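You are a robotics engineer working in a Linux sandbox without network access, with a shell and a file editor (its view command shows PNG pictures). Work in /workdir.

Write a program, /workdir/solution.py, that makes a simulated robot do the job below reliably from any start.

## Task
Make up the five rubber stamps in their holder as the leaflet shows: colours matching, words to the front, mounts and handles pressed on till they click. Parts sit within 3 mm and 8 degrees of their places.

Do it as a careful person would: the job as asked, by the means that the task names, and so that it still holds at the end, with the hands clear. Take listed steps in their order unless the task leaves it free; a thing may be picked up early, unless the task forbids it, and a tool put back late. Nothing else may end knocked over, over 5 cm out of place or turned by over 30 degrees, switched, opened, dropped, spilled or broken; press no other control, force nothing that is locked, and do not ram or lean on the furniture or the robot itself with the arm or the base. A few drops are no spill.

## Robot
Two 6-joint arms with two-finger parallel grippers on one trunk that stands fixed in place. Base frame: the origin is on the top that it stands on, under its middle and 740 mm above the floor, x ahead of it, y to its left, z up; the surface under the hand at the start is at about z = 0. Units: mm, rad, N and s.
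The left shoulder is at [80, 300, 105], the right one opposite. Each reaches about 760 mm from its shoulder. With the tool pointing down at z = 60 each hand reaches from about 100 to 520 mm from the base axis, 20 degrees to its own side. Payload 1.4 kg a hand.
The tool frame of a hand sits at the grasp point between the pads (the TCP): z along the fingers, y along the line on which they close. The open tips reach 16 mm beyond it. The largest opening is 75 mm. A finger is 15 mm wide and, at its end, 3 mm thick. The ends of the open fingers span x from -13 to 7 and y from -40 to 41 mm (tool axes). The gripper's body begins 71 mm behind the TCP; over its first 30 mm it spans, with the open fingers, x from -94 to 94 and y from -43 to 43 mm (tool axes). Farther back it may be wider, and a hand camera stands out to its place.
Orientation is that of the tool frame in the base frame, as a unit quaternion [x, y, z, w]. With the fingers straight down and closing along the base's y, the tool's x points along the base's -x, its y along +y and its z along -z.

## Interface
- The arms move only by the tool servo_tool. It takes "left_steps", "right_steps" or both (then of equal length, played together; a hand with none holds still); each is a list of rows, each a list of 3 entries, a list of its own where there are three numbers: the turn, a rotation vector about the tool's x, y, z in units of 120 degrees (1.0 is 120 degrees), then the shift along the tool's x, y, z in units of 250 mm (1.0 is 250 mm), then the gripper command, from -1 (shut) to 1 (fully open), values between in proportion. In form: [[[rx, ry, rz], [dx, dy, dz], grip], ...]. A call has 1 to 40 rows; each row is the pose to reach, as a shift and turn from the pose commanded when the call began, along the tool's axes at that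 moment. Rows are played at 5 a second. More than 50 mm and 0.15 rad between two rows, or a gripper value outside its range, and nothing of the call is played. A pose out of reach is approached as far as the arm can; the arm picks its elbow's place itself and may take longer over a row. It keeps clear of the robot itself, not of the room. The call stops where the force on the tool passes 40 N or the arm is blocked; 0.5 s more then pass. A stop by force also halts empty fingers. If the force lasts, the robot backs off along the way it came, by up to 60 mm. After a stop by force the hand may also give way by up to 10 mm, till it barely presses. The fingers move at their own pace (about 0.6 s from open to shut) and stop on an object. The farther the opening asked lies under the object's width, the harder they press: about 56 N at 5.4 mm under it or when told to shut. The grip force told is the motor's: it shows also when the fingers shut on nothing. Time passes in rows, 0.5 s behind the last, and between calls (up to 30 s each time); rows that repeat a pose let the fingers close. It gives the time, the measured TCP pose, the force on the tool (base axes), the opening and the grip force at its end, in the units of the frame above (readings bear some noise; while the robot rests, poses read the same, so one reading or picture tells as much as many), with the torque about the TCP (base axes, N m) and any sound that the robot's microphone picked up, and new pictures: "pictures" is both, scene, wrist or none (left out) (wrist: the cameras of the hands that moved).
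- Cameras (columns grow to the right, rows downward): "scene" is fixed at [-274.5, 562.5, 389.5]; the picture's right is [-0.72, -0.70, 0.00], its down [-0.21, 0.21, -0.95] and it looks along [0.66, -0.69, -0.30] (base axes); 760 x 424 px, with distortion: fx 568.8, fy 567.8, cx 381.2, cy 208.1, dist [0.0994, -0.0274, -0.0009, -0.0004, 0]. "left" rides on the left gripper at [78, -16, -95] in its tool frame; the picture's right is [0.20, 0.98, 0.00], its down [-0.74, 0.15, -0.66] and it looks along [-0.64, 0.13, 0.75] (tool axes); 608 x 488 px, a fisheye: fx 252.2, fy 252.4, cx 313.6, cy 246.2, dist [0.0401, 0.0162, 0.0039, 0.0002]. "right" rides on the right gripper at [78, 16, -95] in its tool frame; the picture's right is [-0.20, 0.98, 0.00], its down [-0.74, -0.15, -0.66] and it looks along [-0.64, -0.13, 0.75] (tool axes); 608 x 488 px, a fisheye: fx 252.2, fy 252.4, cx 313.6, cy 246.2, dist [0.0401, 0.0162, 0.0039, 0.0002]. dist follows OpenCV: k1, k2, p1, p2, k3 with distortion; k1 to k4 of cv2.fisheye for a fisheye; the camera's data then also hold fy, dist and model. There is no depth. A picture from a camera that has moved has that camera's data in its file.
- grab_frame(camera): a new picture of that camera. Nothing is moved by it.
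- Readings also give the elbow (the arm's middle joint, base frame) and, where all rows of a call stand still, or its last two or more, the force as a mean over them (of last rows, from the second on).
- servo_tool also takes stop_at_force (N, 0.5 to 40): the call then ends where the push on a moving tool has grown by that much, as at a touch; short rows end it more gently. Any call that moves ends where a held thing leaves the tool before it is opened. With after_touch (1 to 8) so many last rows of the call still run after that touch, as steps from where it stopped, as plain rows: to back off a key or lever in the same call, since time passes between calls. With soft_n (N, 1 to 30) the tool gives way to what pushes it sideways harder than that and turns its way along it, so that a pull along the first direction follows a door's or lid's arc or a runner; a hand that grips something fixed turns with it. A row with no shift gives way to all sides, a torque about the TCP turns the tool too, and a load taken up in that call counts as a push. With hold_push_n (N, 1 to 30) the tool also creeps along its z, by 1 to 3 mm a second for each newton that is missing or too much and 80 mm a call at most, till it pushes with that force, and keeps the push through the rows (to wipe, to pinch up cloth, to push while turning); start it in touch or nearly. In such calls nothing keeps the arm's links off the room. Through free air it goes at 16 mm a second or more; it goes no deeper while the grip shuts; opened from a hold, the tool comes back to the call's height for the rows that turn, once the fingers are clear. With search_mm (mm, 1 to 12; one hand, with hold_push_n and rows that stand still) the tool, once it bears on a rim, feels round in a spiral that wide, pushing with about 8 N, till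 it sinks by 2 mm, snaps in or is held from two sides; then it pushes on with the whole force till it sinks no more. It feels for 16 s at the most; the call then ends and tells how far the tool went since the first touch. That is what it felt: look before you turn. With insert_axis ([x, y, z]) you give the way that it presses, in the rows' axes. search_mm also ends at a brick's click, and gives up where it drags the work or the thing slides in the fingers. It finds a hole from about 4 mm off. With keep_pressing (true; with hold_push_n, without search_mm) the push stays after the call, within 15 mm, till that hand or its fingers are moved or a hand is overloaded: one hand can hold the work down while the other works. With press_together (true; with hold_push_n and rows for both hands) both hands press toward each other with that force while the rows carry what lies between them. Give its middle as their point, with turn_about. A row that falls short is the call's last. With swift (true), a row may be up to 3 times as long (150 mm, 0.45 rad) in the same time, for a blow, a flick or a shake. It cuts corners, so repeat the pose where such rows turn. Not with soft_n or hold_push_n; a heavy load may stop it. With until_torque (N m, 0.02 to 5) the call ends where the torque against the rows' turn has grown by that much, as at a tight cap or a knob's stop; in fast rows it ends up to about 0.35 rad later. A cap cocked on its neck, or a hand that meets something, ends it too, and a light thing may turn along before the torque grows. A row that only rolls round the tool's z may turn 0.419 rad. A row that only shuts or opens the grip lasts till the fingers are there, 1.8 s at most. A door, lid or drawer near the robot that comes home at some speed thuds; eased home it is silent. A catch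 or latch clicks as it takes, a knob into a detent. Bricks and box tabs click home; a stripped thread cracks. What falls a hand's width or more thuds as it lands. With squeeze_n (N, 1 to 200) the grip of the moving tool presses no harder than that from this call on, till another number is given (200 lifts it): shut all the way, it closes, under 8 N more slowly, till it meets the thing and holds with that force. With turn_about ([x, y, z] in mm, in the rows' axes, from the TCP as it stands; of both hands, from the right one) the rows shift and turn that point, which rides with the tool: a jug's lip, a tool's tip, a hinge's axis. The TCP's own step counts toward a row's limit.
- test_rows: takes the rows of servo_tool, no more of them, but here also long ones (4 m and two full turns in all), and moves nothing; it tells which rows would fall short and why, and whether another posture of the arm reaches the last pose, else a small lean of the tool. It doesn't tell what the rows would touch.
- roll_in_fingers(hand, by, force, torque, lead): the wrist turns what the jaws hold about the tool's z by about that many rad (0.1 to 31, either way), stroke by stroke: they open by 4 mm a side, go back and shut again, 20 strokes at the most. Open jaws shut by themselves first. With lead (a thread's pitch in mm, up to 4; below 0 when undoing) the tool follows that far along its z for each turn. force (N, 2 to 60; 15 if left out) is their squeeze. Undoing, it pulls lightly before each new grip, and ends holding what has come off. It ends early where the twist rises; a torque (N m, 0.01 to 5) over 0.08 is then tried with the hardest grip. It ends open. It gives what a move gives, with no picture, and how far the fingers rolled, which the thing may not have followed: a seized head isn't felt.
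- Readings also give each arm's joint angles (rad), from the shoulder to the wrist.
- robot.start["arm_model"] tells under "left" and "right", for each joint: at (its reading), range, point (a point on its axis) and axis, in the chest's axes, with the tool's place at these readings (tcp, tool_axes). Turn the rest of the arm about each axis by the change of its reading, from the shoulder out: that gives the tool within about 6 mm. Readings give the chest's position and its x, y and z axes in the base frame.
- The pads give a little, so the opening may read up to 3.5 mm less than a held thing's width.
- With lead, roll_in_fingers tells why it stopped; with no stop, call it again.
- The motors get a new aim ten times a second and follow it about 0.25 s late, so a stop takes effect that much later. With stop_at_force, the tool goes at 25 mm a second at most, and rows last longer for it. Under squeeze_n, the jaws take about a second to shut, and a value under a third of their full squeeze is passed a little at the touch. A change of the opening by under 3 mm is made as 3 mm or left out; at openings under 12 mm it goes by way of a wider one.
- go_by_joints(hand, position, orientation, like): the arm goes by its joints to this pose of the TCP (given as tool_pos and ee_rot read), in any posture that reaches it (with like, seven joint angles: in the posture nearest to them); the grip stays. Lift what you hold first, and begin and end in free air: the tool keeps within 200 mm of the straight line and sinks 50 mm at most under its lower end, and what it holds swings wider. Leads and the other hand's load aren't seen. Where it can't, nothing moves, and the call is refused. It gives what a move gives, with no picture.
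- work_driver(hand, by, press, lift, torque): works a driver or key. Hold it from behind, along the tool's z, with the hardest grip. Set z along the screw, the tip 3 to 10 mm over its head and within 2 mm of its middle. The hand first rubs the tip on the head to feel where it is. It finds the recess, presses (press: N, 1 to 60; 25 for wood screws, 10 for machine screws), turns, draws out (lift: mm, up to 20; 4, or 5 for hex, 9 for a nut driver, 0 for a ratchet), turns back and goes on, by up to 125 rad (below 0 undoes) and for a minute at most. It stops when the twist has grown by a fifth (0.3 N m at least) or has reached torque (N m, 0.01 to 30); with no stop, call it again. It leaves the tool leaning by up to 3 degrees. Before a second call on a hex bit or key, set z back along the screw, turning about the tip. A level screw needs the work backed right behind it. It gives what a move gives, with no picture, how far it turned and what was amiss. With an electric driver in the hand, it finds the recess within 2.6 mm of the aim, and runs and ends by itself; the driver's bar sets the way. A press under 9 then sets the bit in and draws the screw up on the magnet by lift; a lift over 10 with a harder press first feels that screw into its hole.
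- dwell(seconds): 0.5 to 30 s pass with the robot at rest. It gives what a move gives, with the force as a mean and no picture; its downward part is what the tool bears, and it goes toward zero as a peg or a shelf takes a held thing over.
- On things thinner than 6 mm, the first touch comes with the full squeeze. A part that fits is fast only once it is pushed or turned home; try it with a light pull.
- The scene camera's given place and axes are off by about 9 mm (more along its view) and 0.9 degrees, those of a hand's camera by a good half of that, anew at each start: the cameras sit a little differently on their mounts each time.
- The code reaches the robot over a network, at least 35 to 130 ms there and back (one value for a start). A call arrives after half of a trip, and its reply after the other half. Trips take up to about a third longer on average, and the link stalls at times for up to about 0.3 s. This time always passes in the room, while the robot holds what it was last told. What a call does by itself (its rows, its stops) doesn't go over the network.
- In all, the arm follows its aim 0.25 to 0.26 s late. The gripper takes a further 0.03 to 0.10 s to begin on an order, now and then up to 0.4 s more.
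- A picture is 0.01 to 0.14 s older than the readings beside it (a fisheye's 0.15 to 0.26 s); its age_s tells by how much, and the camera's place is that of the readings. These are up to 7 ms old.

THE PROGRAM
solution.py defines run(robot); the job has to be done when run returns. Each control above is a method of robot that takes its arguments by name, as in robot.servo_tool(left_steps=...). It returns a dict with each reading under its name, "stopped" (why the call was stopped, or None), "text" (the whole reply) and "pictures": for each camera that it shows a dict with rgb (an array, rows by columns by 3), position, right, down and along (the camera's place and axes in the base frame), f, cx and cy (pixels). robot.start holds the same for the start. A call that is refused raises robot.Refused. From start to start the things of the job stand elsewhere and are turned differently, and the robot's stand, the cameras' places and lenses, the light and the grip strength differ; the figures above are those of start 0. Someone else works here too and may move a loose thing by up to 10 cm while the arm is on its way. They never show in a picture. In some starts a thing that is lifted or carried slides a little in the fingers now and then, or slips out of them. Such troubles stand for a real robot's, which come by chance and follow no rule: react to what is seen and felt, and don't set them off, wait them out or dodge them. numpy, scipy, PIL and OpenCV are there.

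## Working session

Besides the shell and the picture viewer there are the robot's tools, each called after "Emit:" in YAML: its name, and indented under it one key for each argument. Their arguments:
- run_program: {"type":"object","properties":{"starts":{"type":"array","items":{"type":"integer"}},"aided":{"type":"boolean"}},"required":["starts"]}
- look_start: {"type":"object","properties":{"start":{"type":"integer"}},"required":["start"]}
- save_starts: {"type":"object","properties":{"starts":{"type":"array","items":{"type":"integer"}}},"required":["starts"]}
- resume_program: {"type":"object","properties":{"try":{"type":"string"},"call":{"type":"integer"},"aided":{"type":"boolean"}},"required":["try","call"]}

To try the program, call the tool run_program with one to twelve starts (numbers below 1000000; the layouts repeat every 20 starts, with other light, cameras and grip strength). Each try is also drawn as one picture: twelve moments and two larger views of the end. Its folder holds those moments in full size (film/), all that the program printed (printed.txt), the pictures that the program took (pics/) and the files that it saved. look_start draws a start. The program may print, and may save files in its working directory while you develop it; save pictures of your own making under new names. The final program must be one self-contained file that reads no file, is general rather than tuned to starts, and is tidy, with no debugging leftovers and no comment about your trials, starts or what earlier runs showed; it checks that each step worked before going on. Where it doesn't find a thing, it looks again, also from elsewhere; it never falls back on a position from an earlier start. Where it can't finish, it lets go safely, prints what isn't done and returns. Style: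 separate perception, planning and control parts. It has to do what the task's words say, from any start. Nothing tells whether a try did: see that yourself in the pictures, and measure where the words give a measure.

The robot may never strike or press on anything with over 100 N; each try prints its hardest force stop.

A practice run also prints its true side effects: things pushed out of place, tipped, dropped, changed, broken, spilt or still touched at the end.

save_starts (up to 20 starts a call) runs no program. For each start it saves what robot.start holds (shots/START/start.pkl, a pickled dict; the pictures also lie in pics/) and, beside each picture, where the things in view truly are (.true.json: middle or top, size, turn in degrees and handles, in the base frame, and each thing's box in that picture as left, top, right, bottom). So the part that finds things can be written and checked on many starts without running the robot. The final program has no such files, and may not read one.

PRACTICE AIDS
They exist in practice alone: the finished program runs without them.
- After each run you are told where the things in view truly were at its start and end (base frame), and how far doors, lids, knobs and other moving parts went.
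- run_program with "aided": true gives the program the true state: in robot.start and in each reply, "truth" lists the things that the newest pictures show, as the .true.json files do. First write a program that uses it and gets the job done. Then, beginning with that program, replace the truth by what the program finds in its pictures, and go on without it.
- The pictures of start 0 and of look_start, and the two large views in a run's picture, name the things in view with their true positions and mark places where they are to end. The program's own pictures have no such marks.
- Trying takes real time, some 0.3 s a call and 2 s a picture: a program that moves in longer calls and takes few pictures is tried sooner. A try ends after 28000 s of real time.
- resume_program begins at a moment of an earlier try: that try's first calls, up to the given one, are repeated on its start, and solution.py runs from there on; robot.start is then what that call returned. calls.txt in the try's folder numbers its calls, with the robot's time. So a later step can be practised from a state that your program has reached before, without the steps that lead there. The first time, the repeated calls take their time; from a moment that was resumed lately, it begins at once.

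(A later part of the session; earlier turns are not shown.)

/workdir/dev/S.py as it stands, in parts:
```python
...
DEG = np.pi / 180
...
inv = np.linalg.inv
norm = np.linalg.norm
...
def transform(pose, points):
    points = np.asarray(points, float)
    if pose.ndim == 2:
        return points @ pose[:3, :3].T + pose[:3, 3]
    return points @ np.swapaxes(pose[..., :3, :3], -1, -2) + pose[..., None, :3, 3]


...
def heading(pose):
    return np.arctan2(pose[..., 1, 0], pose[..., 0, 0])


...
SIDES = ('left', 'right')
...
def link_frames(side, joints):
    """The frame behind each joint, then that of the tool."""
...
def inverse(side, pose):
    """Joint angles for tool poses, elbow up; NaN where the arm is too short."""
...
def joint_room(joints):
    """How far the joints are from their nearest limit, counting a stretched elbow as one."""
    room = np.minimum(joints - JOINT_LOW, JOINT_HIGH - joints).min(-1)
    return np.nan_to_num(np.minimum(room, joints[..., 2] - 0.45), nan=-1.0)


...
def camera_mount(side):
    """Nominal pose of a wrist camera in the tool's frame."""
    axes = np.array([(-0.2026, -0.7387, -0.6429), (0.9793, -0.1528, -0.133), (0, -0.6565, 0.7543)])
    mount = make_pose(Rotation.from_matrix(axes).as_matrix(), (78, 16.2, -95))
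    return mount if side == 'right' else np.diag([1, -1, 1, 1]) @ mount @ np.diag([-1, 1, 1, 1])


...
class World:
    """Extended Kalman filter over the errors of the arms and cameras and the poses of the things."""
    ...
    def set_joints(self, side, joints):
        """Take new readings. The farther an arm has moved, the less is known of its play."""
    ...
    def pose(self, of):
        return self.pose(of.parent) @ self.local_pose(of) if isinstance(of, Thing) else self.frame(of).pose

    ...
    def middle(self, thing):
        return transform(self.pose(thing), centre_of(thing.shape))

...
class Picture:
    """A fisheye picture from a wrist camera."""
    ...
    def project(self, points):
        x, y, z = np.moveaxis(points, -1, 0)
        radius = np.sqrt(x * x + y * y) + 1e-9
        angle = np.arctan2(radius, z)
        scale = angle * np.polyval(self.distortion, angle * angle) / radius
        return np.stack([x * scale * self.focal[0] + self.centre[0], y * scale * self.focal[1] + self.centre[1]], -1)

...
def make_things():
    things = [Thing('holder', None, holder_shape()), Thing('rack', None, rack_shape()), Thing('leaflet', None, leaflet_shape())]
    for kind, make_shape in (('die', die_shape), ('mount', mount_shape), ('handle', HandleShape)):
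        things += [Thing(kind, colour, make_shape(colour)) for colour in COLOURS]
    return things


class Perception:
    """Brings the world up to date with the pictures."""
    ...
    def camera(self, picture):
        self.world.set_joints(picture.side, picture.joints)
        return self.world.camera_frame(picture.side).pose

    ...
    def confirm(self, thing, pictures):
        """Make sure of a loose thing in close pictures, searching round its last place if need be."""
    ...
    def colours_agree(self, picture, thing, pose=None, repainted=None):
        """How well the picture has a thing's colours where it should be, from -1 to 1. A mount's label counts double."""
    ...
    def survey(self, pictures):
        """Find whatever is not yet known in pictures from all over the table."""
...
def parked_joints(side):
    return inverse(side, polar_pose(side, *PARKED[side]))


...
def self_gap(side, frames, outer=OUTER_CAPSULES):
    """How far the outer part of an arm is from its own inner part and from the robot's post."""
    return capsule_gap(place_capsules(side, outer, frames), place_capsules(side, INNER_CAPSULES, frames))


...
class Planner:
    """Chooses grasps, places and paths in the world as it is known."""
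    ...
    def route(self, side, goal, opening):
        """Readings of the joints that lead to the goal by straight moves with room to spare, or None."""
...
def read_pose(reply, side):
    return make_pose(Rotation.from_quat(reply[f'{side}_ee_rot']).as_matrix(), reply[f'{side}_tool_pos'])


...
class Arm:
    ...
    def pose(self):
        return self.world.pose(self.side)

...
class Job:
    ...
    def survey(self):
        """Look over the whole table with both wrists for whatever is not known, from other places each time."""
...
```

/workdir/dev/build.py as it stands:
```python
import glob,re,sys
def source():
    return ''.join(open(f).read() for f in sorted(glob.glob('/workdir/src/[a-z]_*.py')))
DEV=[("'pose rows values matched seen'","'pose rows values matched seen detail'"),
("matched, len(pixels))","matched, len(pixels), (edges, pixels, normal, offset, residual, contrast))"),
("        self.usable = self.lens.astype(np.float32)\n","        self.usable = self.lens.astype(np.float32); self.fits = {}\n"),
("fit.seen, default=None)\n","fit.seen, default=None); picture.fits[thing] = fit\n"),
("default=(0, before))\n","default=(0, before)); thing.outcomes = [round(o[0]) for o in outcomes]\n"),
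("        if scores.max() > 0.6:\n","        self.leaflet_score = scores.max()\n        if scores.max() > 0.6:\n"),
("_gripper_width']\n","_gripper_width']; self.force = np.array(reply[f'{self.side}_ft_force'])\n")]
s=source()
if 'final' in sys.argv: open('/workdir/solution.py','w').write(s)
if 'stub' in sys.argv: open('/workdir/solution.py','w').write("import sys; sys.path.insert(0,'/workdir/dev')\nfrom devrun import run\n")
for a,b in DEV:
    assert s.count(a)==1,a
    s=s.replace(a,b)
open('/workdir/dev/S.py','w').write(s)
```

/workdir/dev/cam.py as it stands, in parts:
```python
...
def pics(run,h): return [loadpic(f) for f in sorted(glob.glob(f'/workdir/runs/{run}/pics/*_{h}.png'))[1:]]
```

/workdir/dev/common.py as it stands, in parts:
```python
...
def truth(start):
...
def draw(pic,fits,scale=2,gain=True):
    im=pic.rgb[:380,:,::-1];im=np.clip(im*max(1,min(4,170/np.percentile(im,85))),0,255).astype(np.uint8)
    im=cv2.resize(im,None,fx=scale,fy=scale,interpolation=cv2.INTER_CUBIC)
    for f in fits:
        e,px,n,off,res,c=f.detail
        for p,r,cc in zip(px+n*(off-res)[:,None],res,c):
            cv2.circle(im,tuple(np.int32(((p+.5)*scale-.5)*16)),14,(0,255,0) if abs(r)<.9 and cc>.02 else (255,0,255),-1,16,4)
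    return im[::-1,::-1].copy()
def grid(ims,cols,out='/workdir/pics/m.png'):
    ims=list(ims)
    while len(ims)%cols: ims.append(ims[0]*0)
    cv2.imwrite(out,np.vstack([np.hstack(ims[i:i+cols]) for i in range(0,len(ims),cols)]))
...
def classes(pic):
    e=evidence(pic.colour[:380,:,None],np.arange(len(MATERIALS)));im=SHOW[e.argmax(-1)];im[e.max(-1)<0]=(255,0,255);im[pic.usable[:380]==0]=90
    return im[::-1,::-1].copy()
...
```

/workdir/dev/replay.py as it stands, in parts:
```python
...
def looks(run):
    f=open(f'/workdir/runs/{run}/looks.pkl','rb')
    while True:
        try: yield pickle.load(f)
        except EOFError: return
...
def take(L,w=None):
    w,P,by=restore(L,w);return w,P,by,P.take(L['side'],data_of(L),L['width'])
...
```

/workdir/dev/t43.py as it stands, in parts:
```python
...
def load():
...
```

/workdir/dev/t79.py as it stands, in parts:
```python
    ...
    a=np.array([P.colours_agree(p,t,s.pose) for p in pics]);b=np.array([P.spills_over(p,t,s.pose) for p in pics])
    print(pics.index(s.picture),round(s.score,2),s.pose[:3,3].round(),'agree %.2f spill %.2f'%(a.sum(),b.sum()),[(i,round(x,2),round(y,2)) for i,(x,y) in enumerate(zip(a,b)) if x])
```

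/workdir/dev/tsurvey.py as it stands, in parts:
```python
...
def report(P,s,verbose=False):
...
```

View /workdir/runs/030_start106/film.png

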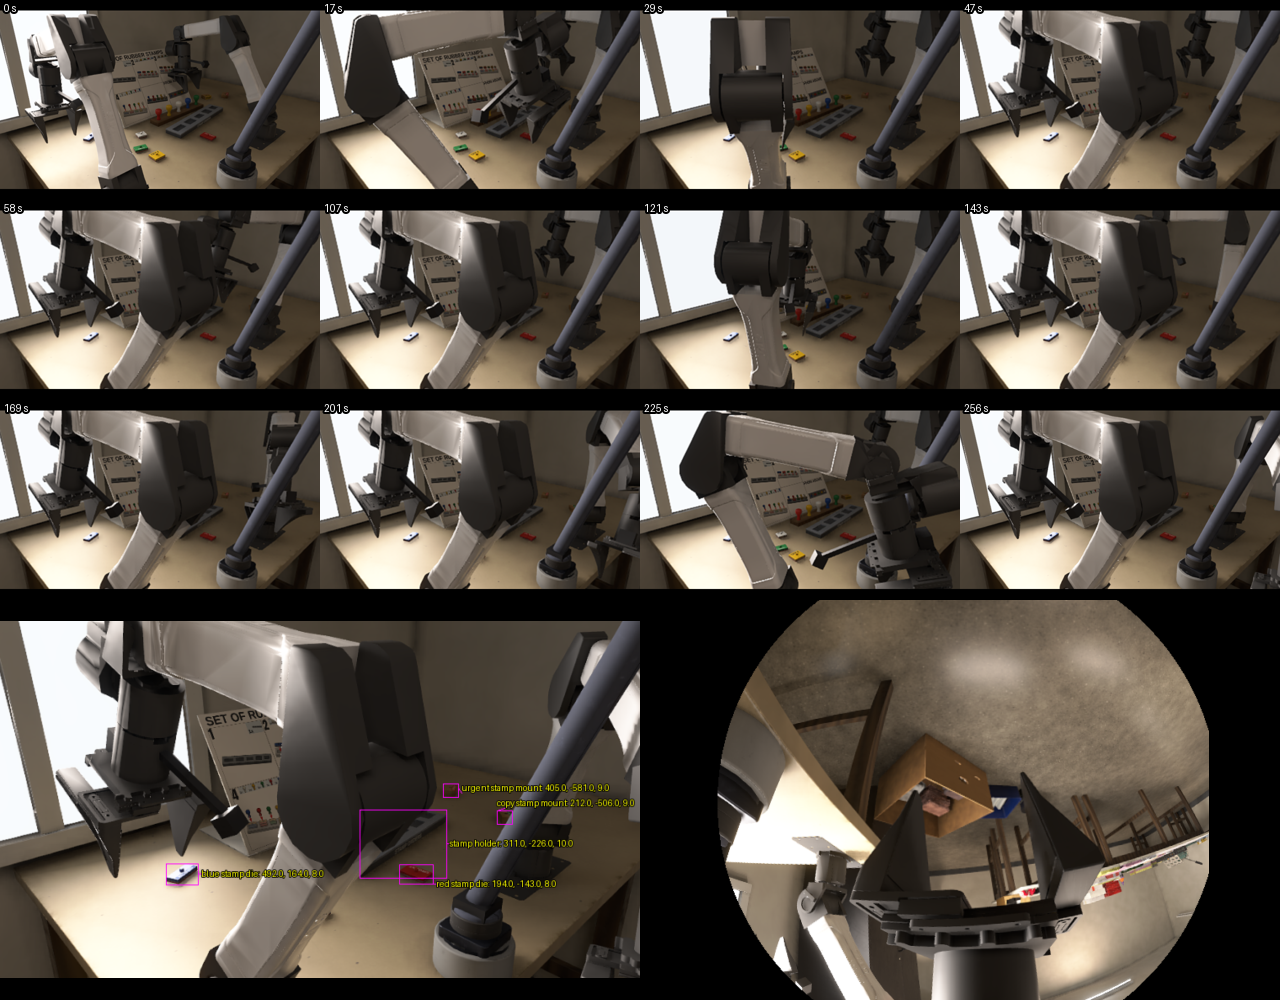

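```bash
cd /workdir/runs/030_start106; ls; ls pics | wc -l; ls pics | head -100 | tr '\n' ' '; cut -c1-110 calls.txt | head -80; cat /workdir/dev/replay.py
```

```text
calls.txt
film
film.png
pics
printed.txt
solution.py
86
000_left.json 000_left.png 000_right.json 000_right.png 000_scene.json 000_scene.png 007_left.json 007_left.png 011_left.json 011_left.png 015_left.json 015_left.png 020_left.json 020_left.png 024_left.json 024_left.png 027_left.json 027_left.png 031_left.json 031_left.png 034_left.json 034_left.png 039_left.json 039_left.png 045_right.json 045_right.png 049_right.json 049_right.png 053_right.json 053_right.png 057_right.json 057_right.png 062_right.json 062_right.png 066_right.json 066_right.png 070_right.json 070_right.png 073_right.json 073_right.png 078_right.json 078_right.png 084_left.json 084_left.png 088_left.json 088_left.png 092_left.json 092_left.png 096_left.json 096_left.png 099_left.json 099_left.png 103_left.json 103_left.png 109_right.json 109_right.png 112_right.json 112_right.png 115_right.json 115_right.png 119_right.json 119_right.png 122_right.json 122_right.png 125_right.json 125_right.png 129_right.json 129_right.png 132_right.json 132_right.png 139_right.json 139_right.png 144_right.json 144_right.png 150_right.json 150_right.png 154_right.json 154_right.png 159_right.json 159_right.png 163_right.json 163_right.png 173_left.json 173_left.png 181_right.json 181_right.png 1 2.2 s servo_tool
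2 3.8 s servo_tool
3 5.6 s servo_tool
4 6.8 s servo_tool
5 7.9 s dwell
6 7.9 s grab_frame
7 10.0 s servo_tool
8 11.0 s dwell
9 11.1 s grab_frame
10 13.1 s servo_tool
11 14.2 s dwell
12 15.2 s dwell
13 15.3 s grab_frame
14 17.3 s servo_tool
15 18.4 s dwell
16 19.4 s dwell
17 19.5 s grab_frame
18 21.5 s servo_tool
19 22.6 s dwell
20 22.6 s grab_frame
21 24.6 s servo_tool
22 25.6 s dwell
23 25.7 s grab_frame
24 28.7 s servo_tool
25 29.8 s dwell
26 29.8 s grab_frame
27 32.1 s servo_tool
28 33.1 s dwell
29 33.2 s grab_frame
30 36.2 s servo_tool
31 37.3 s dwell
32 38.3 s dwell
33 38.5 s grab_frame
34 40.0 s servo_tool
35 41.7 s servo_tool
36 42.8 s dwell
37 43.8 s dwell
38 43.9 s grab_frame
39 45.7 s servo_tool
40 46.8 s dwell
41 46.8 s grab_frame
42 48.7 s servo_tool
43 49.7 s dwell
44 50.8 s dwell
45 50.8 s grab_frame
46 52.7 s servo_tool
47 53.7 s dwell
48 53.8 s grab_frame
49 55.6 s servo_tool
50 56.7 s dwell
51 57.7 s dwell
52 57.8 s grab_frame
53 59.9 s servo_tool
54 61.0 s dwell
55 62.0 s dwell
56 62.1 s grab_frame
57 65.1 s servo_tool
58 66.2 s dwell
59 66.2 s grab_frame
60 68.4 s servo_tool
61 69.5 s dwell
62 69.5 s grab_frame
63 102.0 s servo_tool
64 103.0 s dwell
65 104.1 s dwell
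66 104.2 s grab_frame
67 107.4 s servo_tool
68 108.9 s servo_tool
69 110.0 s dwell
70 111.0 s dwell
71 111.0 s grab_frame
72 113.1 s servo_tool
73 114.2 s dwell
74 114.2 s grab_frame
75 116.3 s servo_tool
76 117.3 s dwell
77 118.4 s dwell
78 118.4 s grab_frame
79 120.5 s servo_tool
80 121.6 s dwell
from common import *
def looks(run):
    f=open(f'/workdir/runs/{run}/looks.pkl','rb')
    while True:
        try: yield pickle.load(f)
        except EOFError: return
def get(run,ids):
    ids=set(ids);out={}
    for L in looks(run):
        if L['i'] in ids: out[L['i']]=L
        if len(out)==len(ids): break
    return out
def data_of(L):
    d=dict(L['data']);d['rgb']=cv2.imdecode(d['rgb'],1);return d
def restore(L,w=None):
    if w is None: w=World(make_things(),L['joints'])
    by={t.name:t for t in w.things}
    w.state=L['state'].copy();w.covariance=L['cov'].astype(float);w.joints=dict(L['joints'])
    for t,d in zip(w.things,L['things']):
        t.parent=by.get(d['parent'],d['parent']);t.anchor=d['anchor'];t.sure=d['sure'];t.tumbled=d['tumbled']
    P=Perception(w);P.finger_fits=dict(L['ff']);return w,P,by
def take(L,w=None):
    w,P,by=restore(L,w);return w,P,by,P.take(L['side'],data_of(L),L['width'])
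def survey_pics(run):
    Ls=[]
    for L in looks(run):
        if L['tag']!='survey': break
        Ls.append(L)
    w,P,by=restore(Ls[0]);pics=[P.take(L['side'],data_of(L),L['width']) for L in Ls]
    return w,P,by,pics
```

```bash
cd /workdir/dev; cat common.py; cat ../runs/030_start106/pics/007_left.json; cat tsurvey.py | head -50; grep -v "dwell\|grab" ../runs/030_start106/calls.txt | tr '\n' ';' | sed 's/ servo_tool//g'
```

```text
import sys;sys.path.insert(0,'/workdir/dev')
import pickle,json,glob,time,os
from S import *
import S
np.set_printoptions(precision=2,suppress=True,linewidth=200)
WORD=dict(received='blue',urgent='red',copy='green',paid='yellow',void='white')
def truth(start):
    d={}
    for f in glob.glob(f'/workdir/shots/{start%20}/pics/*.true.json'):
        for t in json.load(open(f))['things']: d[t['name']]=t
    out={}
    for n,t in d.items():
        w=n.split();c=t['centre'];M=shift(c[0],c[1],0)@turn(Z,t['yaw']*DEG)
        if w[-1]=='holder': out['holder']=M
        elif w[-1]=='die': out[w[0]+' die']=M
        elif w[-1]=='mount': out[WORD[w[0]]+' mount']=M
        elif w[-1]=='handle':
            if t['tilt']<10: out[w[0]+' handle']=M@shift(z=6)
            else: out['lying']=(w[0],np.array(c),t['yaw'])
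    for k,c in enumerate(('red','yellow','white','blue','green')):
        if c+' handle' in out and ('rack' not in out or c=='white'): out['rack']=out[c+' handle']@shift(-(k-2)*62,0,-6)
    return out
def draw(pic,fits,scale=2,gain=True):
    im=pic.rgb[:380,:,::-1];im=np.clip(im*max(1,min(4,170/np.percentile(im,85))),0,255).astype(np.uint8)
    im=cv2.resize(im,None,fx=scale,fy=scale,interpolation=cv2.INTER_CUBIC)
    for f in fits:
        e,px,n,off,res,c=f.detail
        for p,r,cc in zip(px+n*(off-res)[:,None],res,c):
            cv2.circle(im,tuple(np.int32(((p+.5)*scale-.5)*16)),14,(0,255,0) if abs(r)<.9 and cc>.02 else (255,0,255),-1,16,4)
    return im[::-1,::-1].copy()
def grid(ims,cols,out='/workdir/pics/m.png'):
    ims=list(ims)
    while len(ims)%cols: ims.append(ims[0]*0)
    cv2.imwrite(out,np.vstack([np.hstack(ims[i:i+cols]) for i in range(0,len(ims),cols)]))
def newthings():
    t=[Thing('holder','',holder_shape()),Thing('rack','',rack_shape())]
    for c in COLOURS: t+=[Thing('die',c,die_shape(c)),Thing('mount',c,mount_shape(c)),Thing('handle',c,HandleShape(c))]
    return t

def start_of(s): return pickle.load(open(f'/workdir/shots/{s%20}/start.pkl','rb'))
def read_joints(r,side): return inverse(side,make_pose(Rotation.from_quat(r[side+'_ee_rot']).as_matrix(),r[side+'_tool_pos']))
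def new_world(s): st=start_of(s);return World(make_things(),{h:read_joints(st,h) for h in SIDES})
SHOW=np.array([(200,230,245),(255,80,0),(0,0,255),(0,170,0),(0,220,255),(255,255,255),(90,160,220),(30,70,130),(200,150,130),(120,70,60),(0,0,0)],np.uint8)
def classes(pic):
    e=evidence(pic.colour[:380,:,None],np.arange(len(MATERIALS)));im=SHOW[e.argmax(-1)];im[e.max(-1)<0]=(255,0,255);im[pic.usable[:380]==0]=90
    return im[::-1,::-1].copy()
def wrap(angle): return (angle + np.pi) % (2 * np.pi) - np.pi
{"position": [123.0, 289.3, 251.3], "right": [-0.2723, 0.9595, -0.0722], "down": [0.4283, 0.1881, 0.8838], "along": [0.8616, 0.2097, -0.4622], "f": 252.2, "cx": 313.6, "cy": 246.2, "fy": 252.4, "dist": [0.0401, 0.0162, 0.0039, 0.0002], "model": "fisheye", "age_s": 0.197}from common import *
def report(P,s,verbose=False):
    w=P.world;tr=truth(s);out=[]
    for t in w.things:
        if t.kind=='leaflet': out.append('leaflet %.2f %s %.0f'%(P.leaflet_score,transform(w.pose(t),[0,96.5,0])[:2].round(),heading(w.pose(t))/DEG) if t.known else 'NO LEAFLET');continue
        if not t.known: out.append(t.name+' MISSING %s'%getattr(t,'outcomes',''));continue
        M=w.pose(t)
        if t.name in tr: d=norm(M[:2,3]-tr[t.name][:2,3]);a=wrap(heading(M)-heading(tr[t.name]))/DEG
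        elif t.kind=='handle' and tr.get('lying',[0])[0]==t.colour: d=norm(transform(M,[0,0,29])[:2]-tr['lying'][1][:2]);a=0
        else: continue
        if t.kind=='handle':a=0
        if t.kind=='rack':a=wrap(2*a*DEG)/2/DEG
        if d>5 or abs(a)>5 or verbose: out.append('%s %s d%.0f a%.0f'%(t.name,getattr(t,'outcomes',''),d,a))
    return '; '.join(out)
if __name__=='__main__':
  for s in map(int,sys.argv[1:]):
    t0=time.time();L=pickle.load(open(f'/workdir/runs/009_start{s}/log.pkl','rb'));P=Perception(new_world(s))
    pics=[P.take(h,p,r[h+'_gripper_width']) for h,r,p in L];P.survey(pics)
    print(s,'%.0fs'%(time.time()-t0),P.finger_fits,report(P,s,len(sys.argv)<3))
1 2.2 s;2 3.8 s;3 5.6 s;4 6.8 s;7 10.0 s;10 13.1 s;14 17.3 s;18 21.5 s;21 24.6 s;24 28.7 s;27 32.1 s;30 36.2 s;34 40.0 s;35 41.7 s;39 45.7 s;42 48.7 s;46 52.7 s;49 55.6 s;53 59.9 s;57 65.1 s;60 68.4 s;63 102.0 s;67 107.4 s;68 108.9 s;72 113.1 s;75 116.3 s;79 120.5 s;82 123.7 s;85 127.8 s;88 130.6 s;89 133.0 s;93 137.0 s;96 139.9 s;99 142.9 s;102 145.9 s;105 149.0 s;108 153.2 s;111 157.0 s;114 169.5 s;115 171.8 s;116 172.9 s;120 176.7 s;121 180.8 s;124 186.9 s;125 188.3 s;129 192.9 s;133 198.5 s;137 205.5 s;141 211.6 s;142 217.2 s;143 219.0 s;144 224.7 s;145 226.8 s;149 231.8 s;150 237.0 s;151 243.3 s;152 246.1 s;156 254.9 s;157 256.2 s;
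```

```bash
cd /workdir/dev; cat >> replay.py <<'E'
def saved_pics(run):
    """pictures of a try of the self-contained program, in order"""
    out=[]
    for f in sorted(glob.glob(f'/workdir/runs/{run}/pics/*.json'),key=lambda f:(int(os.path.basename(f).split('_')[0]),f)):
        side=f.split('_')[-1][:-5]
        if side not in SIDES: continue
        d=json.load(open(f));d['rgb']=cv2.imread(f[:-4]+'png')[...,::-1].copy();out.append((side,d))
    return out
def start_world(ps):
    j={}
    for side,d in ps[:2]: j[side]=inverse(side,Picture(d).read_pose@inv(camera_mount(side)))
    w=World(make_things(),j);P=Perception(w)
    for side,d in ps[:2]: P.take(side,d,74.9)
    return w,P,{t.name:t for t in w.things}
_survey_pics=survey_pics
def survey_pics(run):
    if os.path.exists(f'/workdir/runs/{run}/looks.pkl'): return _survey_pics(run)
    ps=saved_pics(run);w,P,by=start_world(ps);n=2
    while ps[n][0]=='left': n+=1
    n=min(n+8,next((k for k in range(n,len(ps)) if ps[k][0]=='left'),99))
    return w,P,by,[P.take(s,d,74.9) for s,d in ps[2:n]]
E
cat > t80.py <<'E'
from replay import *
from tsurvey import report
run=sys.argv[1];w,P,by,pics=survey_pics(run);print(len(pics),P.finger_fits)
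P.survey(pics);print(report(P,int(run.split('start')[1]),True))
for t in w.things[:3]: 
    if t.known: print(t.name,w.pose(t)[:3,3],heading(w.pose(t))/DEG)
ims=[]
for p in pics[9:]: ims+=[draw(p,[],1),classes(p)]
ims=[cv2.resize(i,None,fx=.66,fy=.66,interpolation=cv2.INTER_AREA) for i in ims]
grid(ims,4)
E
OMP_NUM_THREADS=1 python t80.py 030_start106
```

```text
17 {'left': 10, 'right': 9}
holder [501, 498, -157, 500, -163, -14, 123] d2 a1; rack [268, 227, 265, 267, 162, 157, 174] d1 a0; leaflet 3.49 [ 571. -174.] -89; blue die MISSING [-23, -30, -5, -27]; red die [205, 205, 212, 205] d1 a1; green die [197, 201, 195, 174] d6 a1; yellow die [128, 140, 125, 126] d4 a1; white die [142, 142, 132, 142] d5 a-0; red mount [246, 246, 247, 235] d4 a2; green mount [236, 236, 234, 235] d6 a0; yellow mount [190, 190, 180, 180] d5 a-0; blue handle  d1 a0; red handle  d1 a0; green handle  d3 a0; yellow handle  d1 a0; white handle  d1 a0
holder [ 312.54 -227.43   -0.01] -82.38197204729919
rack [ 414.99 -223.76   -0.  ] 91.24793520597285
leaflet [ 474.73 -175.27    0.16] -89.35840020218373
```

```bash
cd /workdir/dev; cat > t81.py <<'E'
from replay import *
ps=saved_pics(sys.argv[1]);ims=[]
for i,(s,d) in enumerate(ps):
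    if i>=int(sys.argv[2]):
        p=Picture(d);T=p.read_pose@inv(camera_mount(s));j=inverse(s,T);print(i,s,T[:3,3].round(),(j/DEG).round(),'room %.2f self %.0f'%(joint_room(j),self_gap(s,link_frames(s,j))))
        im=cv2.resize(d['rgb'][::-1,::-1,::-1],None,fx=.55,fy=.55,interpolation=cv2.INTER_AREA);cv2.putText(im,str(i),(5,15),0,.5,(0,255,255));ims.append(im)
grid(ims[-12:],4)
E
python t81.py 030_start106 19
```

```text
19 right [ 434. -231.  105.] [11. 30. 70. 75. 91. -1.] room 0.22 self 52
20 left [292. 254. 191.] [-11. -16. 103.  71.  90.  -0.] room 0.29 self 62
21 left [228. 128. 195.] [-45. -15. 102.  71.  90.   0.] room 0.29 self 62
22 left [ 98.  63. 195.] [-81. -15. 102.  72.  90.  -0.] room 0.28 self 62
23 left [187. 143. 141.] [-51. -11. 110.  75.  90.  -0.] room 0.22 self 63
24 left [121.  48. 254.] [-76. -20.  95.  68.  90.  -1.] room 0.35 self 61
25 left [320. 273. 263.] [ -6. -21.  95.  67.  90.  -0.] room 0.36 self 61
26 right [ 129. -583.  194.] [-76.  -5.  93.  69.  90.  -0.] room 0.32 self 60
27 right [ 269. -505.  195.] [-45.  -5.  93.  69.  90.   0.] room 0.33 self 60
28 right [ 346. -361.  193.] [-12.  -4.  93.  69.  90.  -0.] room 0.33 self 60
29 right [ 335. -200.  194.] [20. -5. 93. 69. 90. -0.] room 0.33 self 60
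30 right [239. -70. 193.] [52. -5. 94. 69. 90. -0.] room 0.33 self 60
31 right [ 250. -235.  138.] [ 19. -11. 110.  75.  90.  -1.] room 0.23 self 63
32 right [ 185. -459.  139.] [-52. -10. 110.  75.  90.  -1.] room 0.22 self 63
33 right [ 360. -387.  259.] [-16. -10.  88.  65.  90.   0.] room 0.41 self 59
34 right [-97. -65.  75.] [132.   5. 111.  61.  91. -57.] room 0.28 self 47
35 right [-61. -96.  81.] [128. -24. 136.  43. 110.  40.] room 0.35 self 36
36 right [-188.   -6.   68.] [136.  25.  87.  63.  91. -61.] room 0.20 self 28
37 right [-192.   18.   78.] [132.  34.  70.  71.  91. -31.] room 0.28 self 36
38 right [-162.  -18.   83.] [133.   4. 113.  37. 109.  37.] room 0.26 self 38
39 right [-249.   62.   72.] [133.  46.  52.  73.  86. -57.] room 0.25 self 42
40 left [-223.   31.   77.] [-135.   39.   63.   78.   94.    1.] room 0.17 self 49
41 right [-235.   48.   83.] [130.  37.  65.  69. 104.  70.] room 0.31 self 26
```

View /workdir/pics/m.png

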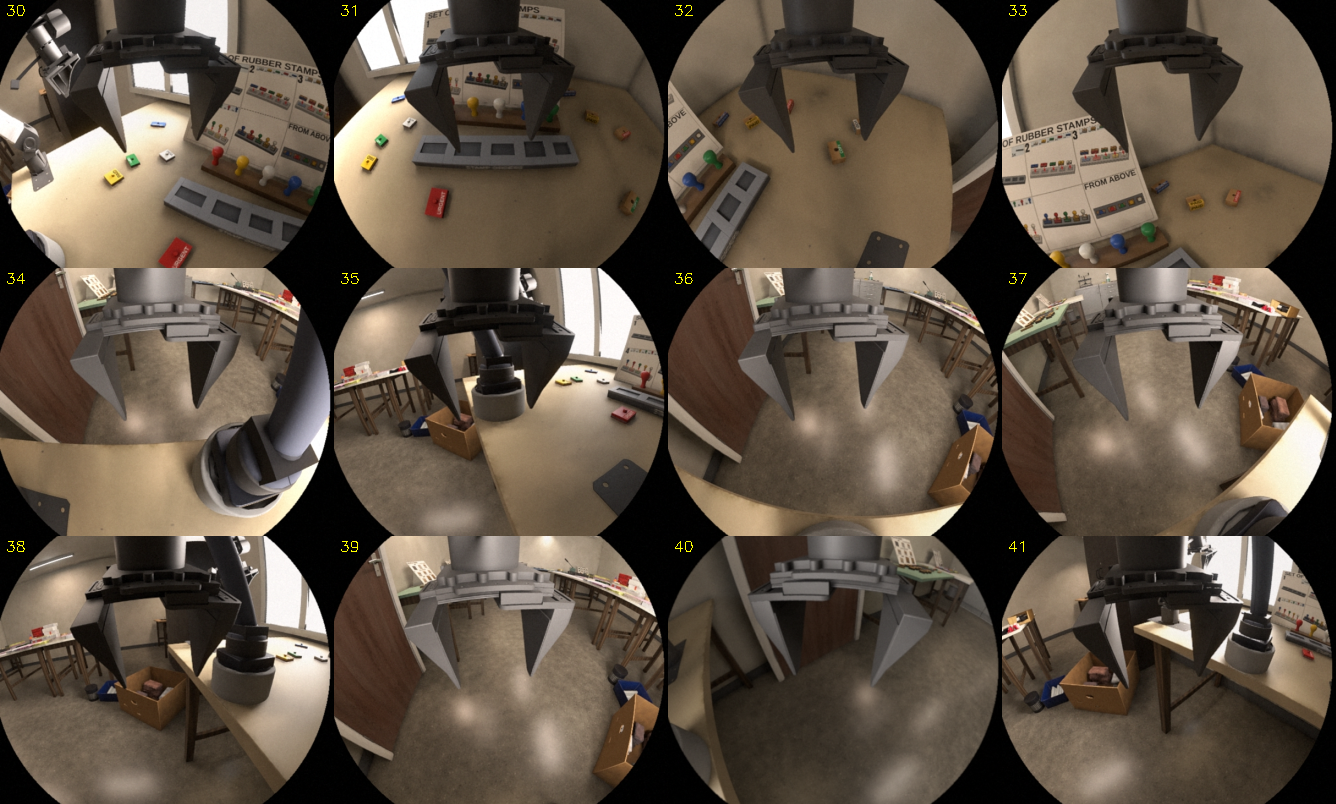

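```bash
cd /workdir/dev; cat t72.py; cat > t82.py <<'E'
from replay import *
run='030_start106';ps=saved_pics(run);w,P,by,pics=survey_pics(run);P.survey(pics)
pics2=[P.take(s,d,74.9) for s,d in ps[19:34]]
t=by['blue die'];tr=truth(6)['blue die'];ims=[]
for i,p in enumerate(pics+pics2):
    cam=inv(P.camera(p));c=p.project(transform(cam,tr[:3,3]+5*Z));
    if not(30<c[0]<570 and 25<c[1]<360) or not p.usable[int(c[1]),int(c[0])]: continue
    x0,y0=int(c[0])-30,int(c[1])-22
    a=p.rgb[y0:y0+44,x0:x0+60,::-1].astype(np.uint8)[::-1,::-1];b=classes(p)[::-1,::-1][y0:y0+44,x0:x0+60][::-1,::-1]
    im=cv2.resize(np.hstack([a,b]),None,fx=4,fy=4,interpolation=cv2.INTER_NEAREST);cv2.putText(im,'%d %s d%.0f'%(i,p.side,norm(transform(cam,tr[:3,3]))),(3,12),0,.45,(0,0,0));ims.append(im)
    print(i,p.side,p.rgb[int(c[1]),int(c[0])],p.colour[int(c[1]),int(c[0])],'agree %.2f'%P.colours_agree(p,t,tr))
grid(ims,3)
P.survey(pics2);print(t.known and w.pose(t)[:3,3],t.outcomes)
pickle.dump((w.state,w.covariance,w.joints,[(x.parent and getattr(x.parent,'name',x.parent),x.anchor,x.sure) for x in w.things]),open('/tmp/w106.pkl','wb'))
E
OMP_NUM_THREADS=1 python t82.py
```

```text
from zoom import *
ims=[]
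for a in sys.argv[1:]:
    run,name=a.split(':');w,P,by,pics=survey_pics(run);r=[p for p in pics if p.side=='right'];l=[p for p in pics if p.side=='left'];tr=truth(int(run.split('start')[1]));t=by[name]
    P.find(by['holder'],r);P.keep_best([partial(P.follow,p,P.holder) for p in l],l,P.holder);P.find_leaflet(r)
    for p in pics: p.relate_to_table(P.camera(p),Boxes(w.boxes()))
    n=0
    for i,p in enumerate(pics):
        c=p.project(transform(inv(P.camera(p)),tr[name][:3,3]+9*Z)).astype(int)
        if not (30<c[1]<350 and 40<c[0]<570 and p.usable[c[1],c[0]]) or n>=4: continue
        n+=1;sl=np.s_[c[1]-30:c[1]+30,c[0]-40:c[0]+40];P.claim_known(p,[t])
        print(run,i,'%.2f %.2f'%(P.colours_agree(p,t,tr[name]),P.examine(p,t,tr[name]).score),p.colour[c[1]-3:c[1]+3,c[0]-3:c[0]+3].mean((0,1)),[(round(s.score,2),norm(s.pose[:2,3]-tr[name][:2,3]).round()) for s in P.sight(p,t,WORK_CENTRE,650,resting_poses(t.kind,t.colour)[:1])])
        ims+=[cv2.resize(x,None,fx=4,fy=4,interpolation=0) for x in (p.rgb[sl][::-1,::-1,::-1].astype('u1'),classes(p)[::-1,::-1][sl][::-1,::-1])]
grid(ims,4)
0 left [108.35 111.02 125.51] [-0.1   0.24 -0.41] agree -0.93
1 left [106.42 111.08 131.08] [-0.12  0.29 -0.39] agree -0.89
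2 left [ 96.73  99.97 117.59] [-0.11  0.29 -0.44] agree -0.89
6 left [114.74 118.54 137.53] [-0.11  0.27 -0.31] agree -0.76
7 left [ 92.12  95.65 114.75] [-0.12  0.31 -0.39] agree -0.75
8 left [ 87.32  91.66 111.84] [-0.12  0.32 -0.56] agree -0.78
11 right [159.79 170.29 194.18] [-0.18  0.31  0.02] agree 0.69
16 right [214.82 229.69 238.69] [-0.2   0.24  0.49] agree 0.61
18 left [ 98.8  104.01 126.84] [-0.12  0.32 -0.52] agree -0.79
19 left [ 78.76  82.02 101.82] [-0.12  0.34 -0.66] agree -0.73
21 left [ 94.3   98.47 122.51] [-0.12  0.34 -0.57] agree -0.87
23 left [ 90.01  95.6  122.62] [-0.13  0.37 -0.63] agree -0.63
27 right [152.05 163.33 187.4 ] [-0.19  0.33 -0.09] agree 0.73
28 right [152.97 157.68 171.71] [-0.11  0.24 -0.23] agree -0.06
29 right [50.83 50.35 64.57] [-0.12  0.41 -1.04] agree 0.59
[483.78 164.31  -0.01] [-23, -30, -5, -27]
```

View /workdir/pics/m.png

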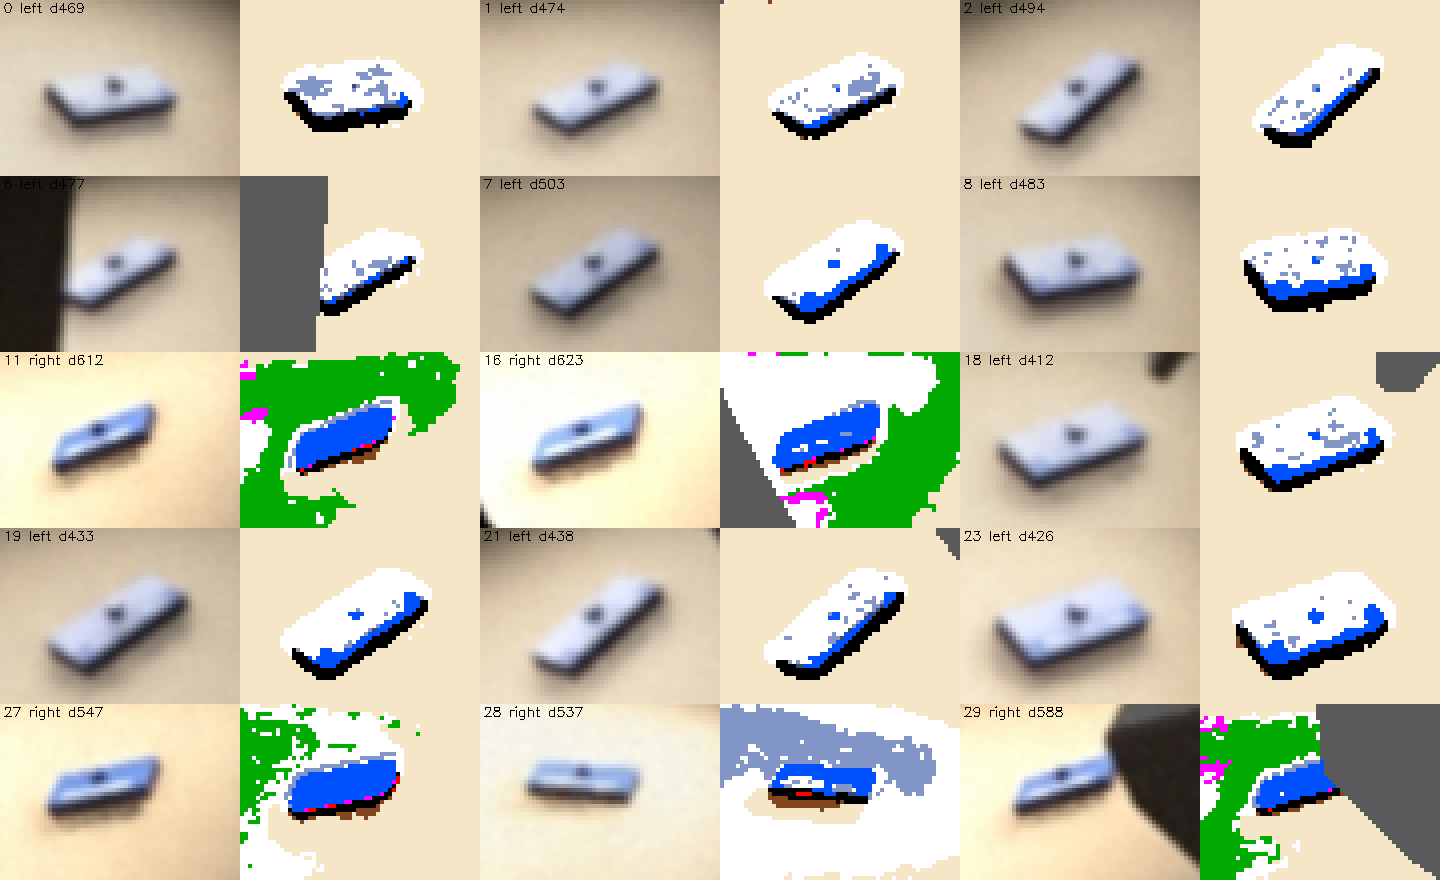

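```bash
cd /workdir; python dev/build.py stub; cat dev/devrun.py
```

```text
"""Runs S.Job with logging: log.txt (steps), looks.pkl (pictures + world before each), vNNN.jpg."""
from common import *
import traceback,inspect,resource
from tsurvey import report
CALLS=True;CAP=700
def run(robot):
    start=int(os.getcwd().split('start')[-1].split('_')[0]);f=open('log.txt','w');lk=open('looks.pkl','wb');T0=time.time();n=[0,0];last=[None]
    def log(*a): print(*a,file=f,flush=True)
    S.LOG=log
    class Spy:
        start=robot.start;Refused=robot.Refused
        def __getattr__(s,k):
            def call(**a):
                if time.process_time()>CAP: raise RuntimeError('cpu cap')
                r=getattr(robot,k)(**a);n[1]+=1;Spy.last=r
                extra=[l for l in r['text'].split('\n') if l and not l.startswith(('left_','right_','right joints','left joints','chest','time','head pan','picture','stops so far'))] if k!='grab_frame' else []
                if extra or r.get('stopped'): log('   call',n[1],k,r.get('stopped'),[e[:110] for e in extra if e not in str(r.get('stopped'))])
                return r
            return call
    def flush():
        if last[0] is None: return
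        i,p,tag=last[0];last[0]=None;fs={t:x for t,x in p.fits.items() if x}
        cv2.imwrite('v%03d.jpg'%i,draw(p,fs.values()),[1,80])
        if tag!='survey': log('  look',i,p.side[0],tag,' '.join('%s:%d/%d'%(''.join(w[0] for w in t.name.split()).upper() if not t.colour else t.kind[0]+t.colour[0],x.matched,x.seen) for t,x in fs.items()))
    class J(Job):
        def look(s,arm):
            flush();d=arm.snapshot();w=s.world;sv=w.save();nm=lambda p:p.name if isinstance(p,Thing) else p
            fr=inspect.stack()[1:4];tag=fr[0].function if fr[0].function not in('view','check_hold') else fr[0].function+'<'+fr[1].function
            pickle.dump(dict(i=n[0],call=n[1],tag=tag,side=arm.side,data={k:(cv2.imencode('.png',v)[1] if k=='rgb' else v) for k,v in d.items()},width=arm.width,state=sv[0],cov=sv[1].astype('f4'),joints=sv[2],ff=dict(s.perception.finger_fits),part=getattr(s,'cur',None),
                things=[dict(parent=nm(t.parent),anchor=t.anchor,sure=t.sure,tumbled=t.tumbled) for t in w.things]),lk);lk.flush()
            p=s.perception.take(arm.side,d,arm.width);last[0]=(n[0],p,tag);n[0]+=1;return p
        def survey(s,*a):
            super().survey(*a);flush();log('survey',report(s.perception,start),[(h,(s.world.error((h,'joints'))/DEG).round(1).tolist()) for h in SIDES],s.perception.finger_fits)
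        def advance(s,part):
            flush();s.cur=part.name;log('==',part.name,'call',n[1],'t %.0f real %.0f'%(Spy.last.get('time',0),time.time()-T0));s.ctx=None
            try: return super().advance(part)
            except Setback as e: flush();log('  !! SETBACK',part.name,e);raise
        def grip(s,arm,part,hold,width):
            flush();P=s.world.pose(part)@hold;log('  grip',arm.side,P[:3,3].round(),'lean %.0f'%np.degrees(np.arccos(-P[2,2])),'w',width,'hold',hold[:3,3].round(1),'room %.2f'%joint_room(s.world.joints_for(arm.side,P)))
            super().grip(arm,part,hold,width);flush();s.h=hold;log('  gripped',arm.width,'inhand',s.inh(part))
        def inh(s,part): return (to_twist(s.h@s.world.local_pose(part))/[1,1,1,DEG,DEG,DEG]).round(1)
        def rel(s):
            arm,part,onto,goal=s.ctx;return (to_twist(inv(s.world.pose(onto)@goal)@s.world.pose(part))/[1,1,1,DEG,DEG,DEG]).round(1)
        def check_hold(s,arm,part,onto=None,*a):
            if onto is not None: s.drop(arm,part,'hover')
            b=s.rel() if s.ctx else ''
            try: super().check_hold(arm,part,onto,*a)
            finally: flush();log('    before',b,'after',s.rel() if s.ctx else '','inhand',s.inh(part),'w',arm.width)
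        def seat(s,arm,part,onto,goal):
            s.drop(arm,part,'lift');s.drop(arm,part,'high');s.ctx=(arm,part,onto,goal);super().seat(arm,part,onto,goal);log('  seated',s.rel())
        def let_go(s,arm,part,onto,pose,rise):
            log('  let_go',onto and onto.name,s.world.pose(part)[:3,3].round(1),'clicks',arm.clicks);s.ctx=None;super().let_go(arm,part,onto,pose,rise)
        def drop(s,arm,part,mode):
            if mode=='lift' and INJ.get(part.name)=='holder' or mode=='pick' and INJ.get(part.name) in ('rack','self'):
                m=INJ.pop(part.name);t={'holder':s.holder,'rack':s.rack,'self':part}[m];log('  INJECT',m);P=s.world.pose(t)
                t.anchor=t.anchor@shift(45,-20 if m=='holder' else 25,0)@turn(Z,0.12);return
            if INJ.get(part.name)!=mode: return
            del INJ[part.name];log('  INJECT',mode)
            if mode=='high': arm.glide(moved(arm.pose(),Z*50)@turn(Y,-0.5))
            arm.read(arm.robot.servo_tool(**{arm.side+'_steps':[[[0,0,0],[0,0,0],g] for g in (1,1,1,1,-1,-1,-1,-1,-1)]}))
        def pick(s,part):
            s.drop(None,part,'pick');return super().pick(part)
        def locate(s,thing):
            super().locate(thing);flush();M=s.world.pose(thing);log('  located',thing.name,s.world.middle(thing).round(1),'tilt %.0f head %.0f'%(tilt(M)/DEG,heading(M)/DEG),thing.tumbled,getattr(thing,'outcomes',''))
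        def inspect(s):
            flush();log('== final inspect call',n[1],'t 0 real %.0f'%(time.time()-T0));return super().inspect()
        def check_seated(s,picture,part):
            r=super().check_seated(picture,part);flush();log('  check',r,(to_twist(inv(s.planner.seat_of(part)[1])@s.world.local_pose(part))/[1,1,1,DEG,DEG,DEG]).round(1));return r
    INJ=json.load(open('/workdir/dev/inject.json')).get(str(start),{})
    job=J(Spy());job.ctx=None
    he=job.perception.has_entered
    def he2(*a): r=he(*a);flush();log('    entered',r);return r
    job.perception.has_entered=he2
    for arm in job.arms.values():
        def wrap_(arm=arm,play=arm.play,cd=arm.come_down_to,rest=arm.rest):
            def c(pose,start):
                zs=[]
                def r(): z=arm.pose()[2,3]-pose[2,3];rest();zs.append('%.1f>%.1f'%(z,arm.pose()[2,3]-pose[2,3]))
                arm.rest=r
                try: return cd(pose,start)
                finally: arm.rest=rest;log('  down',*zs)
            arm.come_down_to=c
            def p(poses,bearing_on=False):
                r=play(poses,bearing_on)
                if CALLS and bearing_on and job.ctx and job.ctx[1].parent==arm.side: log('     ',n[1],job.rel(),'F',arm.force,'STOP' if r else '')
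                return r
            arm.play=p
        wrap_()
    try: job.run()
    except BaseException: log(traceback.format_exc());raise
    finally: flush();log('END cpu %.0f rss %d'%(time.process_time(),resource.getrusage(0).ru_maxrss//1000),'real %.0f calls %d looks %d'%(time.time()-T0,n[1],n[0]));print('real %.0f calls %d looks %d'%(time.time()-T0,n[1],n[0]))
```

Emit:
resume_program:
  try: "030_start106"
  call: 0

```text
refused: call: 1 to 157 in that try
```

Emit:
run_program:
  starts: [106]

```text
start 106: the program ran to its end; ended at 1222 s after 774 calls; force stops 0; side effects: none; picture: runs/031_start106/film.png
truly, at the start (base frame, mm): stamp holder middle [311.0, -226.0, 10.0], turned -83.0 degrees; blue stamp die middle [492.0, 164.0, 8.0], turned -65.0 degrees; red stamp die middle [194.0, -143.0, 8.0], turned 4.0 degrees; green stamp die middle [302.0, 85.0, 8.0], turned -109.0 degrees; yellow stamp die middle [231.0, 75.0, 8.0], turned 87.0 degrees; white stamp die middle [374.0, 24.0, 8.0], turned 77.0 degrees; blue stamp handle middle [415.0, -286.0, 35.0], turned -89.0 degrees; urgent stamp mount middle [405.0, -581.0, 9.0], turned -65.0 degrees; red stamp handle middle [413.0, -100.0, 35.0], turned -89.0 degrees; copy stamp mount middle [212.0, -506.0, 9.0], turned -49.0 degrees; green stamp handle middle [415.0, -348.0, 35.0], turned -89.0 degrees; paid stamp mount middle [461.0, -490.0, 9.0], turned -105.0 degrees; yellow stamp handle middle [413.0, -162.0, 35.0], turned -89.0 degrees; void stamp mount middle [193.0, -597.0, 9.0], turned 128.0 degrees; white stamp handle middle [414.0, -224.0, 35.0], turned -89.0 degrees; handle block middle [414.0, -224.0, 8.0], turned -89.0 degrees
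truly, at the end (base frame, mm): stamp holder middle [311.0, -226.0, 10.0], turned -83.0 degrees; blue stamp die middle [296.0, -101.0, 24.0], turned -83.0 degrees; red stamp die middle [305.0, -175.0, 24.0], turned -83.0 degrees; green stamp die middle [314.0, -242.0, 24.0], turned -83.0 degrees; yellow stamp die middle [321.0, -305.0, 24.0], turned -83.0 degrees; white stamp die middle [328.0, -364.0, 24.0], turned -83.0 degrees; received stamp mount middle [296.0, -101.0, 35.0], turned -83.0 degrees; blue stamp handle middle [296.0, -101.0, 63.0], turned -114.0 degrees; urgent stamp mount middle [305.0, -175.0, 35.0], turned -83.0 degrees; red stamp handle middle [305.0, -175.0, 63.0], turned -68.0 degrees; copy stamp mount middle [314.0, -242.0, 35.0], turned -83.0 degrees; green stamp handle middle [314.0, -242.0, 63.0], turned -143.0 degrees; paid stamp mount middle [321.0, -305.0, 35.0], turned -83.0 degrees; yellow stamp handle middle [321.0, -305.0, 63.0], turned -158.0 degrees; void stamp mount middle [328.0, -364.0, 35.0], turned -83.0 degrees; white stamp handle middle [328.0, -364.0, 63.0], turned 68.0 degrees
All five stamps are made up.
real 555 calls 774 looks 133
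```

```bash
cd /workdir/dev; head -12 ../runs/031_start106/log.txt | cut -c1-330; cat > t83.py <<'E'
from replay import *
from tsurvey import report
run='030_start106';ps=saved_pics(run);w,P,by,pics=survey_pics(run);P.survey(pics)
print([t.name for t in w.things if t.kind=='handle' and t.known and not t.sure])
print(P.confirm(by['white handle'],[P.take(*ps[19],74.9)]))
pics2=[P.take(s,d,74.9) for s,d in ps[20:34]]
P.survey(pics2);print(report(P,106))
t=by['blue die'];print(w.pose(t)[:3,3]);pl=Planner(w);pp=[]
for i in range(34,42):
    pp.append(P.take(*ps[i],74.9));print(i,P.confirm(t,pp),w.middle(t) if t.known else None,t.tumbled,t.outcomes)
    if i==37: pp=[]
w.set_joints('left',parked_joints('left'))
print(pl.route('right',parked_joints('right'),75))
pickle.dump(dict(state=w.state,cov=w.covariance,joints=w.joints,ff=P.finger_fits,things=[dict(parent=getattr(t.parent,'name',t.parent),anchor=t.anchor,sure=t.sure,tumbled=t.tumbled) for t in w.things]),open('/tmp/w106.pkl','wb'))
E
OMP_NUM_THREADS=1 python t83.py
```

```text
survey leaflet 3.52 [ 571. -175.] -89; blue die MISSING [-20, -26, -28, -27]; green mount [237, 237, 235, 236] d6 a0 [('left', [-0.9, 0.3, -0.0, -1.6, -3.5, 1.4]), ('right', [-0.1, -0.4, 0.3, 3.5, -0.9, -0.4])] {'left': 10, 'right': 9}
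  look 17 r view<look_closely H:111/111 hw:41/45 R:95/102 L:30/49 dw:27/27 my:60/63 hb:43/49 hr:55/56 hg:46/56 hy:41/51
== blue die call 65 t 0 real 115
survey leaflet 3.52 [ 570. -176.] -89; green mount [237, 237, 235, 236] d6 a0 [('left', [-0.8, 0.4, 0.0, -1.6, -3.4, 1.4]), ('right', [0.2, -0.2, 0.5, 3.5, -1.1, -0.3])] {'left': 10, 'right': 10}
  look 32 l view<look_closely db:38/49 L:20/22
  located blue die [492.  166.    5.5] tilt 0 head -65 False [-20, -26, -28, -27]
  look 33 l pick H:184/207 db:40/48 R:22/23 dg:30/39 dw:34/36
  grip left [491. 169.  24.] lean 14 w 26.0 hold [-2.7  0.  23.6] room 0.48
  down 4.5>4.5 2.1>2.1 1.2>1.1 -0.4>-0.5
  look 34 l grip db:41/48 H:180/207 R:43/52 dg:24/31 dw:33/36
  gripped 24.8 inhand [-0.7 -0.1  0.5 -0.   0.4 -0. ]
  look 35 l check_hold<check_hold db:24/25 H:89/106 R:46/57 dr:53/60 dw:24/29 hr:54/56 hy:50/54 hw:12/12
['white handle']
True
leaflet 3.49 [ 571. -175.] -89; blue die [-23, -30, -5, -27] d599 a-63; green mount [236, 236, 234, 235] d5 a0
[-47.35 -95.82  -0.  ]
34 False [-47.52 -95.68   5.53] False [-26]
35 True [-153.03  -25.32    5.53] False [-26]
36 False [-153.03  -25.32    5.53] False [-29]
37 False [-153.03  -25.32    5.53] False [-26]
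38 False [-153.03  -25.32    5.53] False [-12]
39 False [-153.03  -25.32    5.53] False [-24]
40 False [-153.03  -25.32    5.53] False [-20]
41 False [-153.27  -25.27    5.53] False [-24]
[[ 2.44 -0.39  1.87  1.31  1.57  0.61]
 [-0.49 -0.34  1.83  1.27  1.57 -0.  ]]
```

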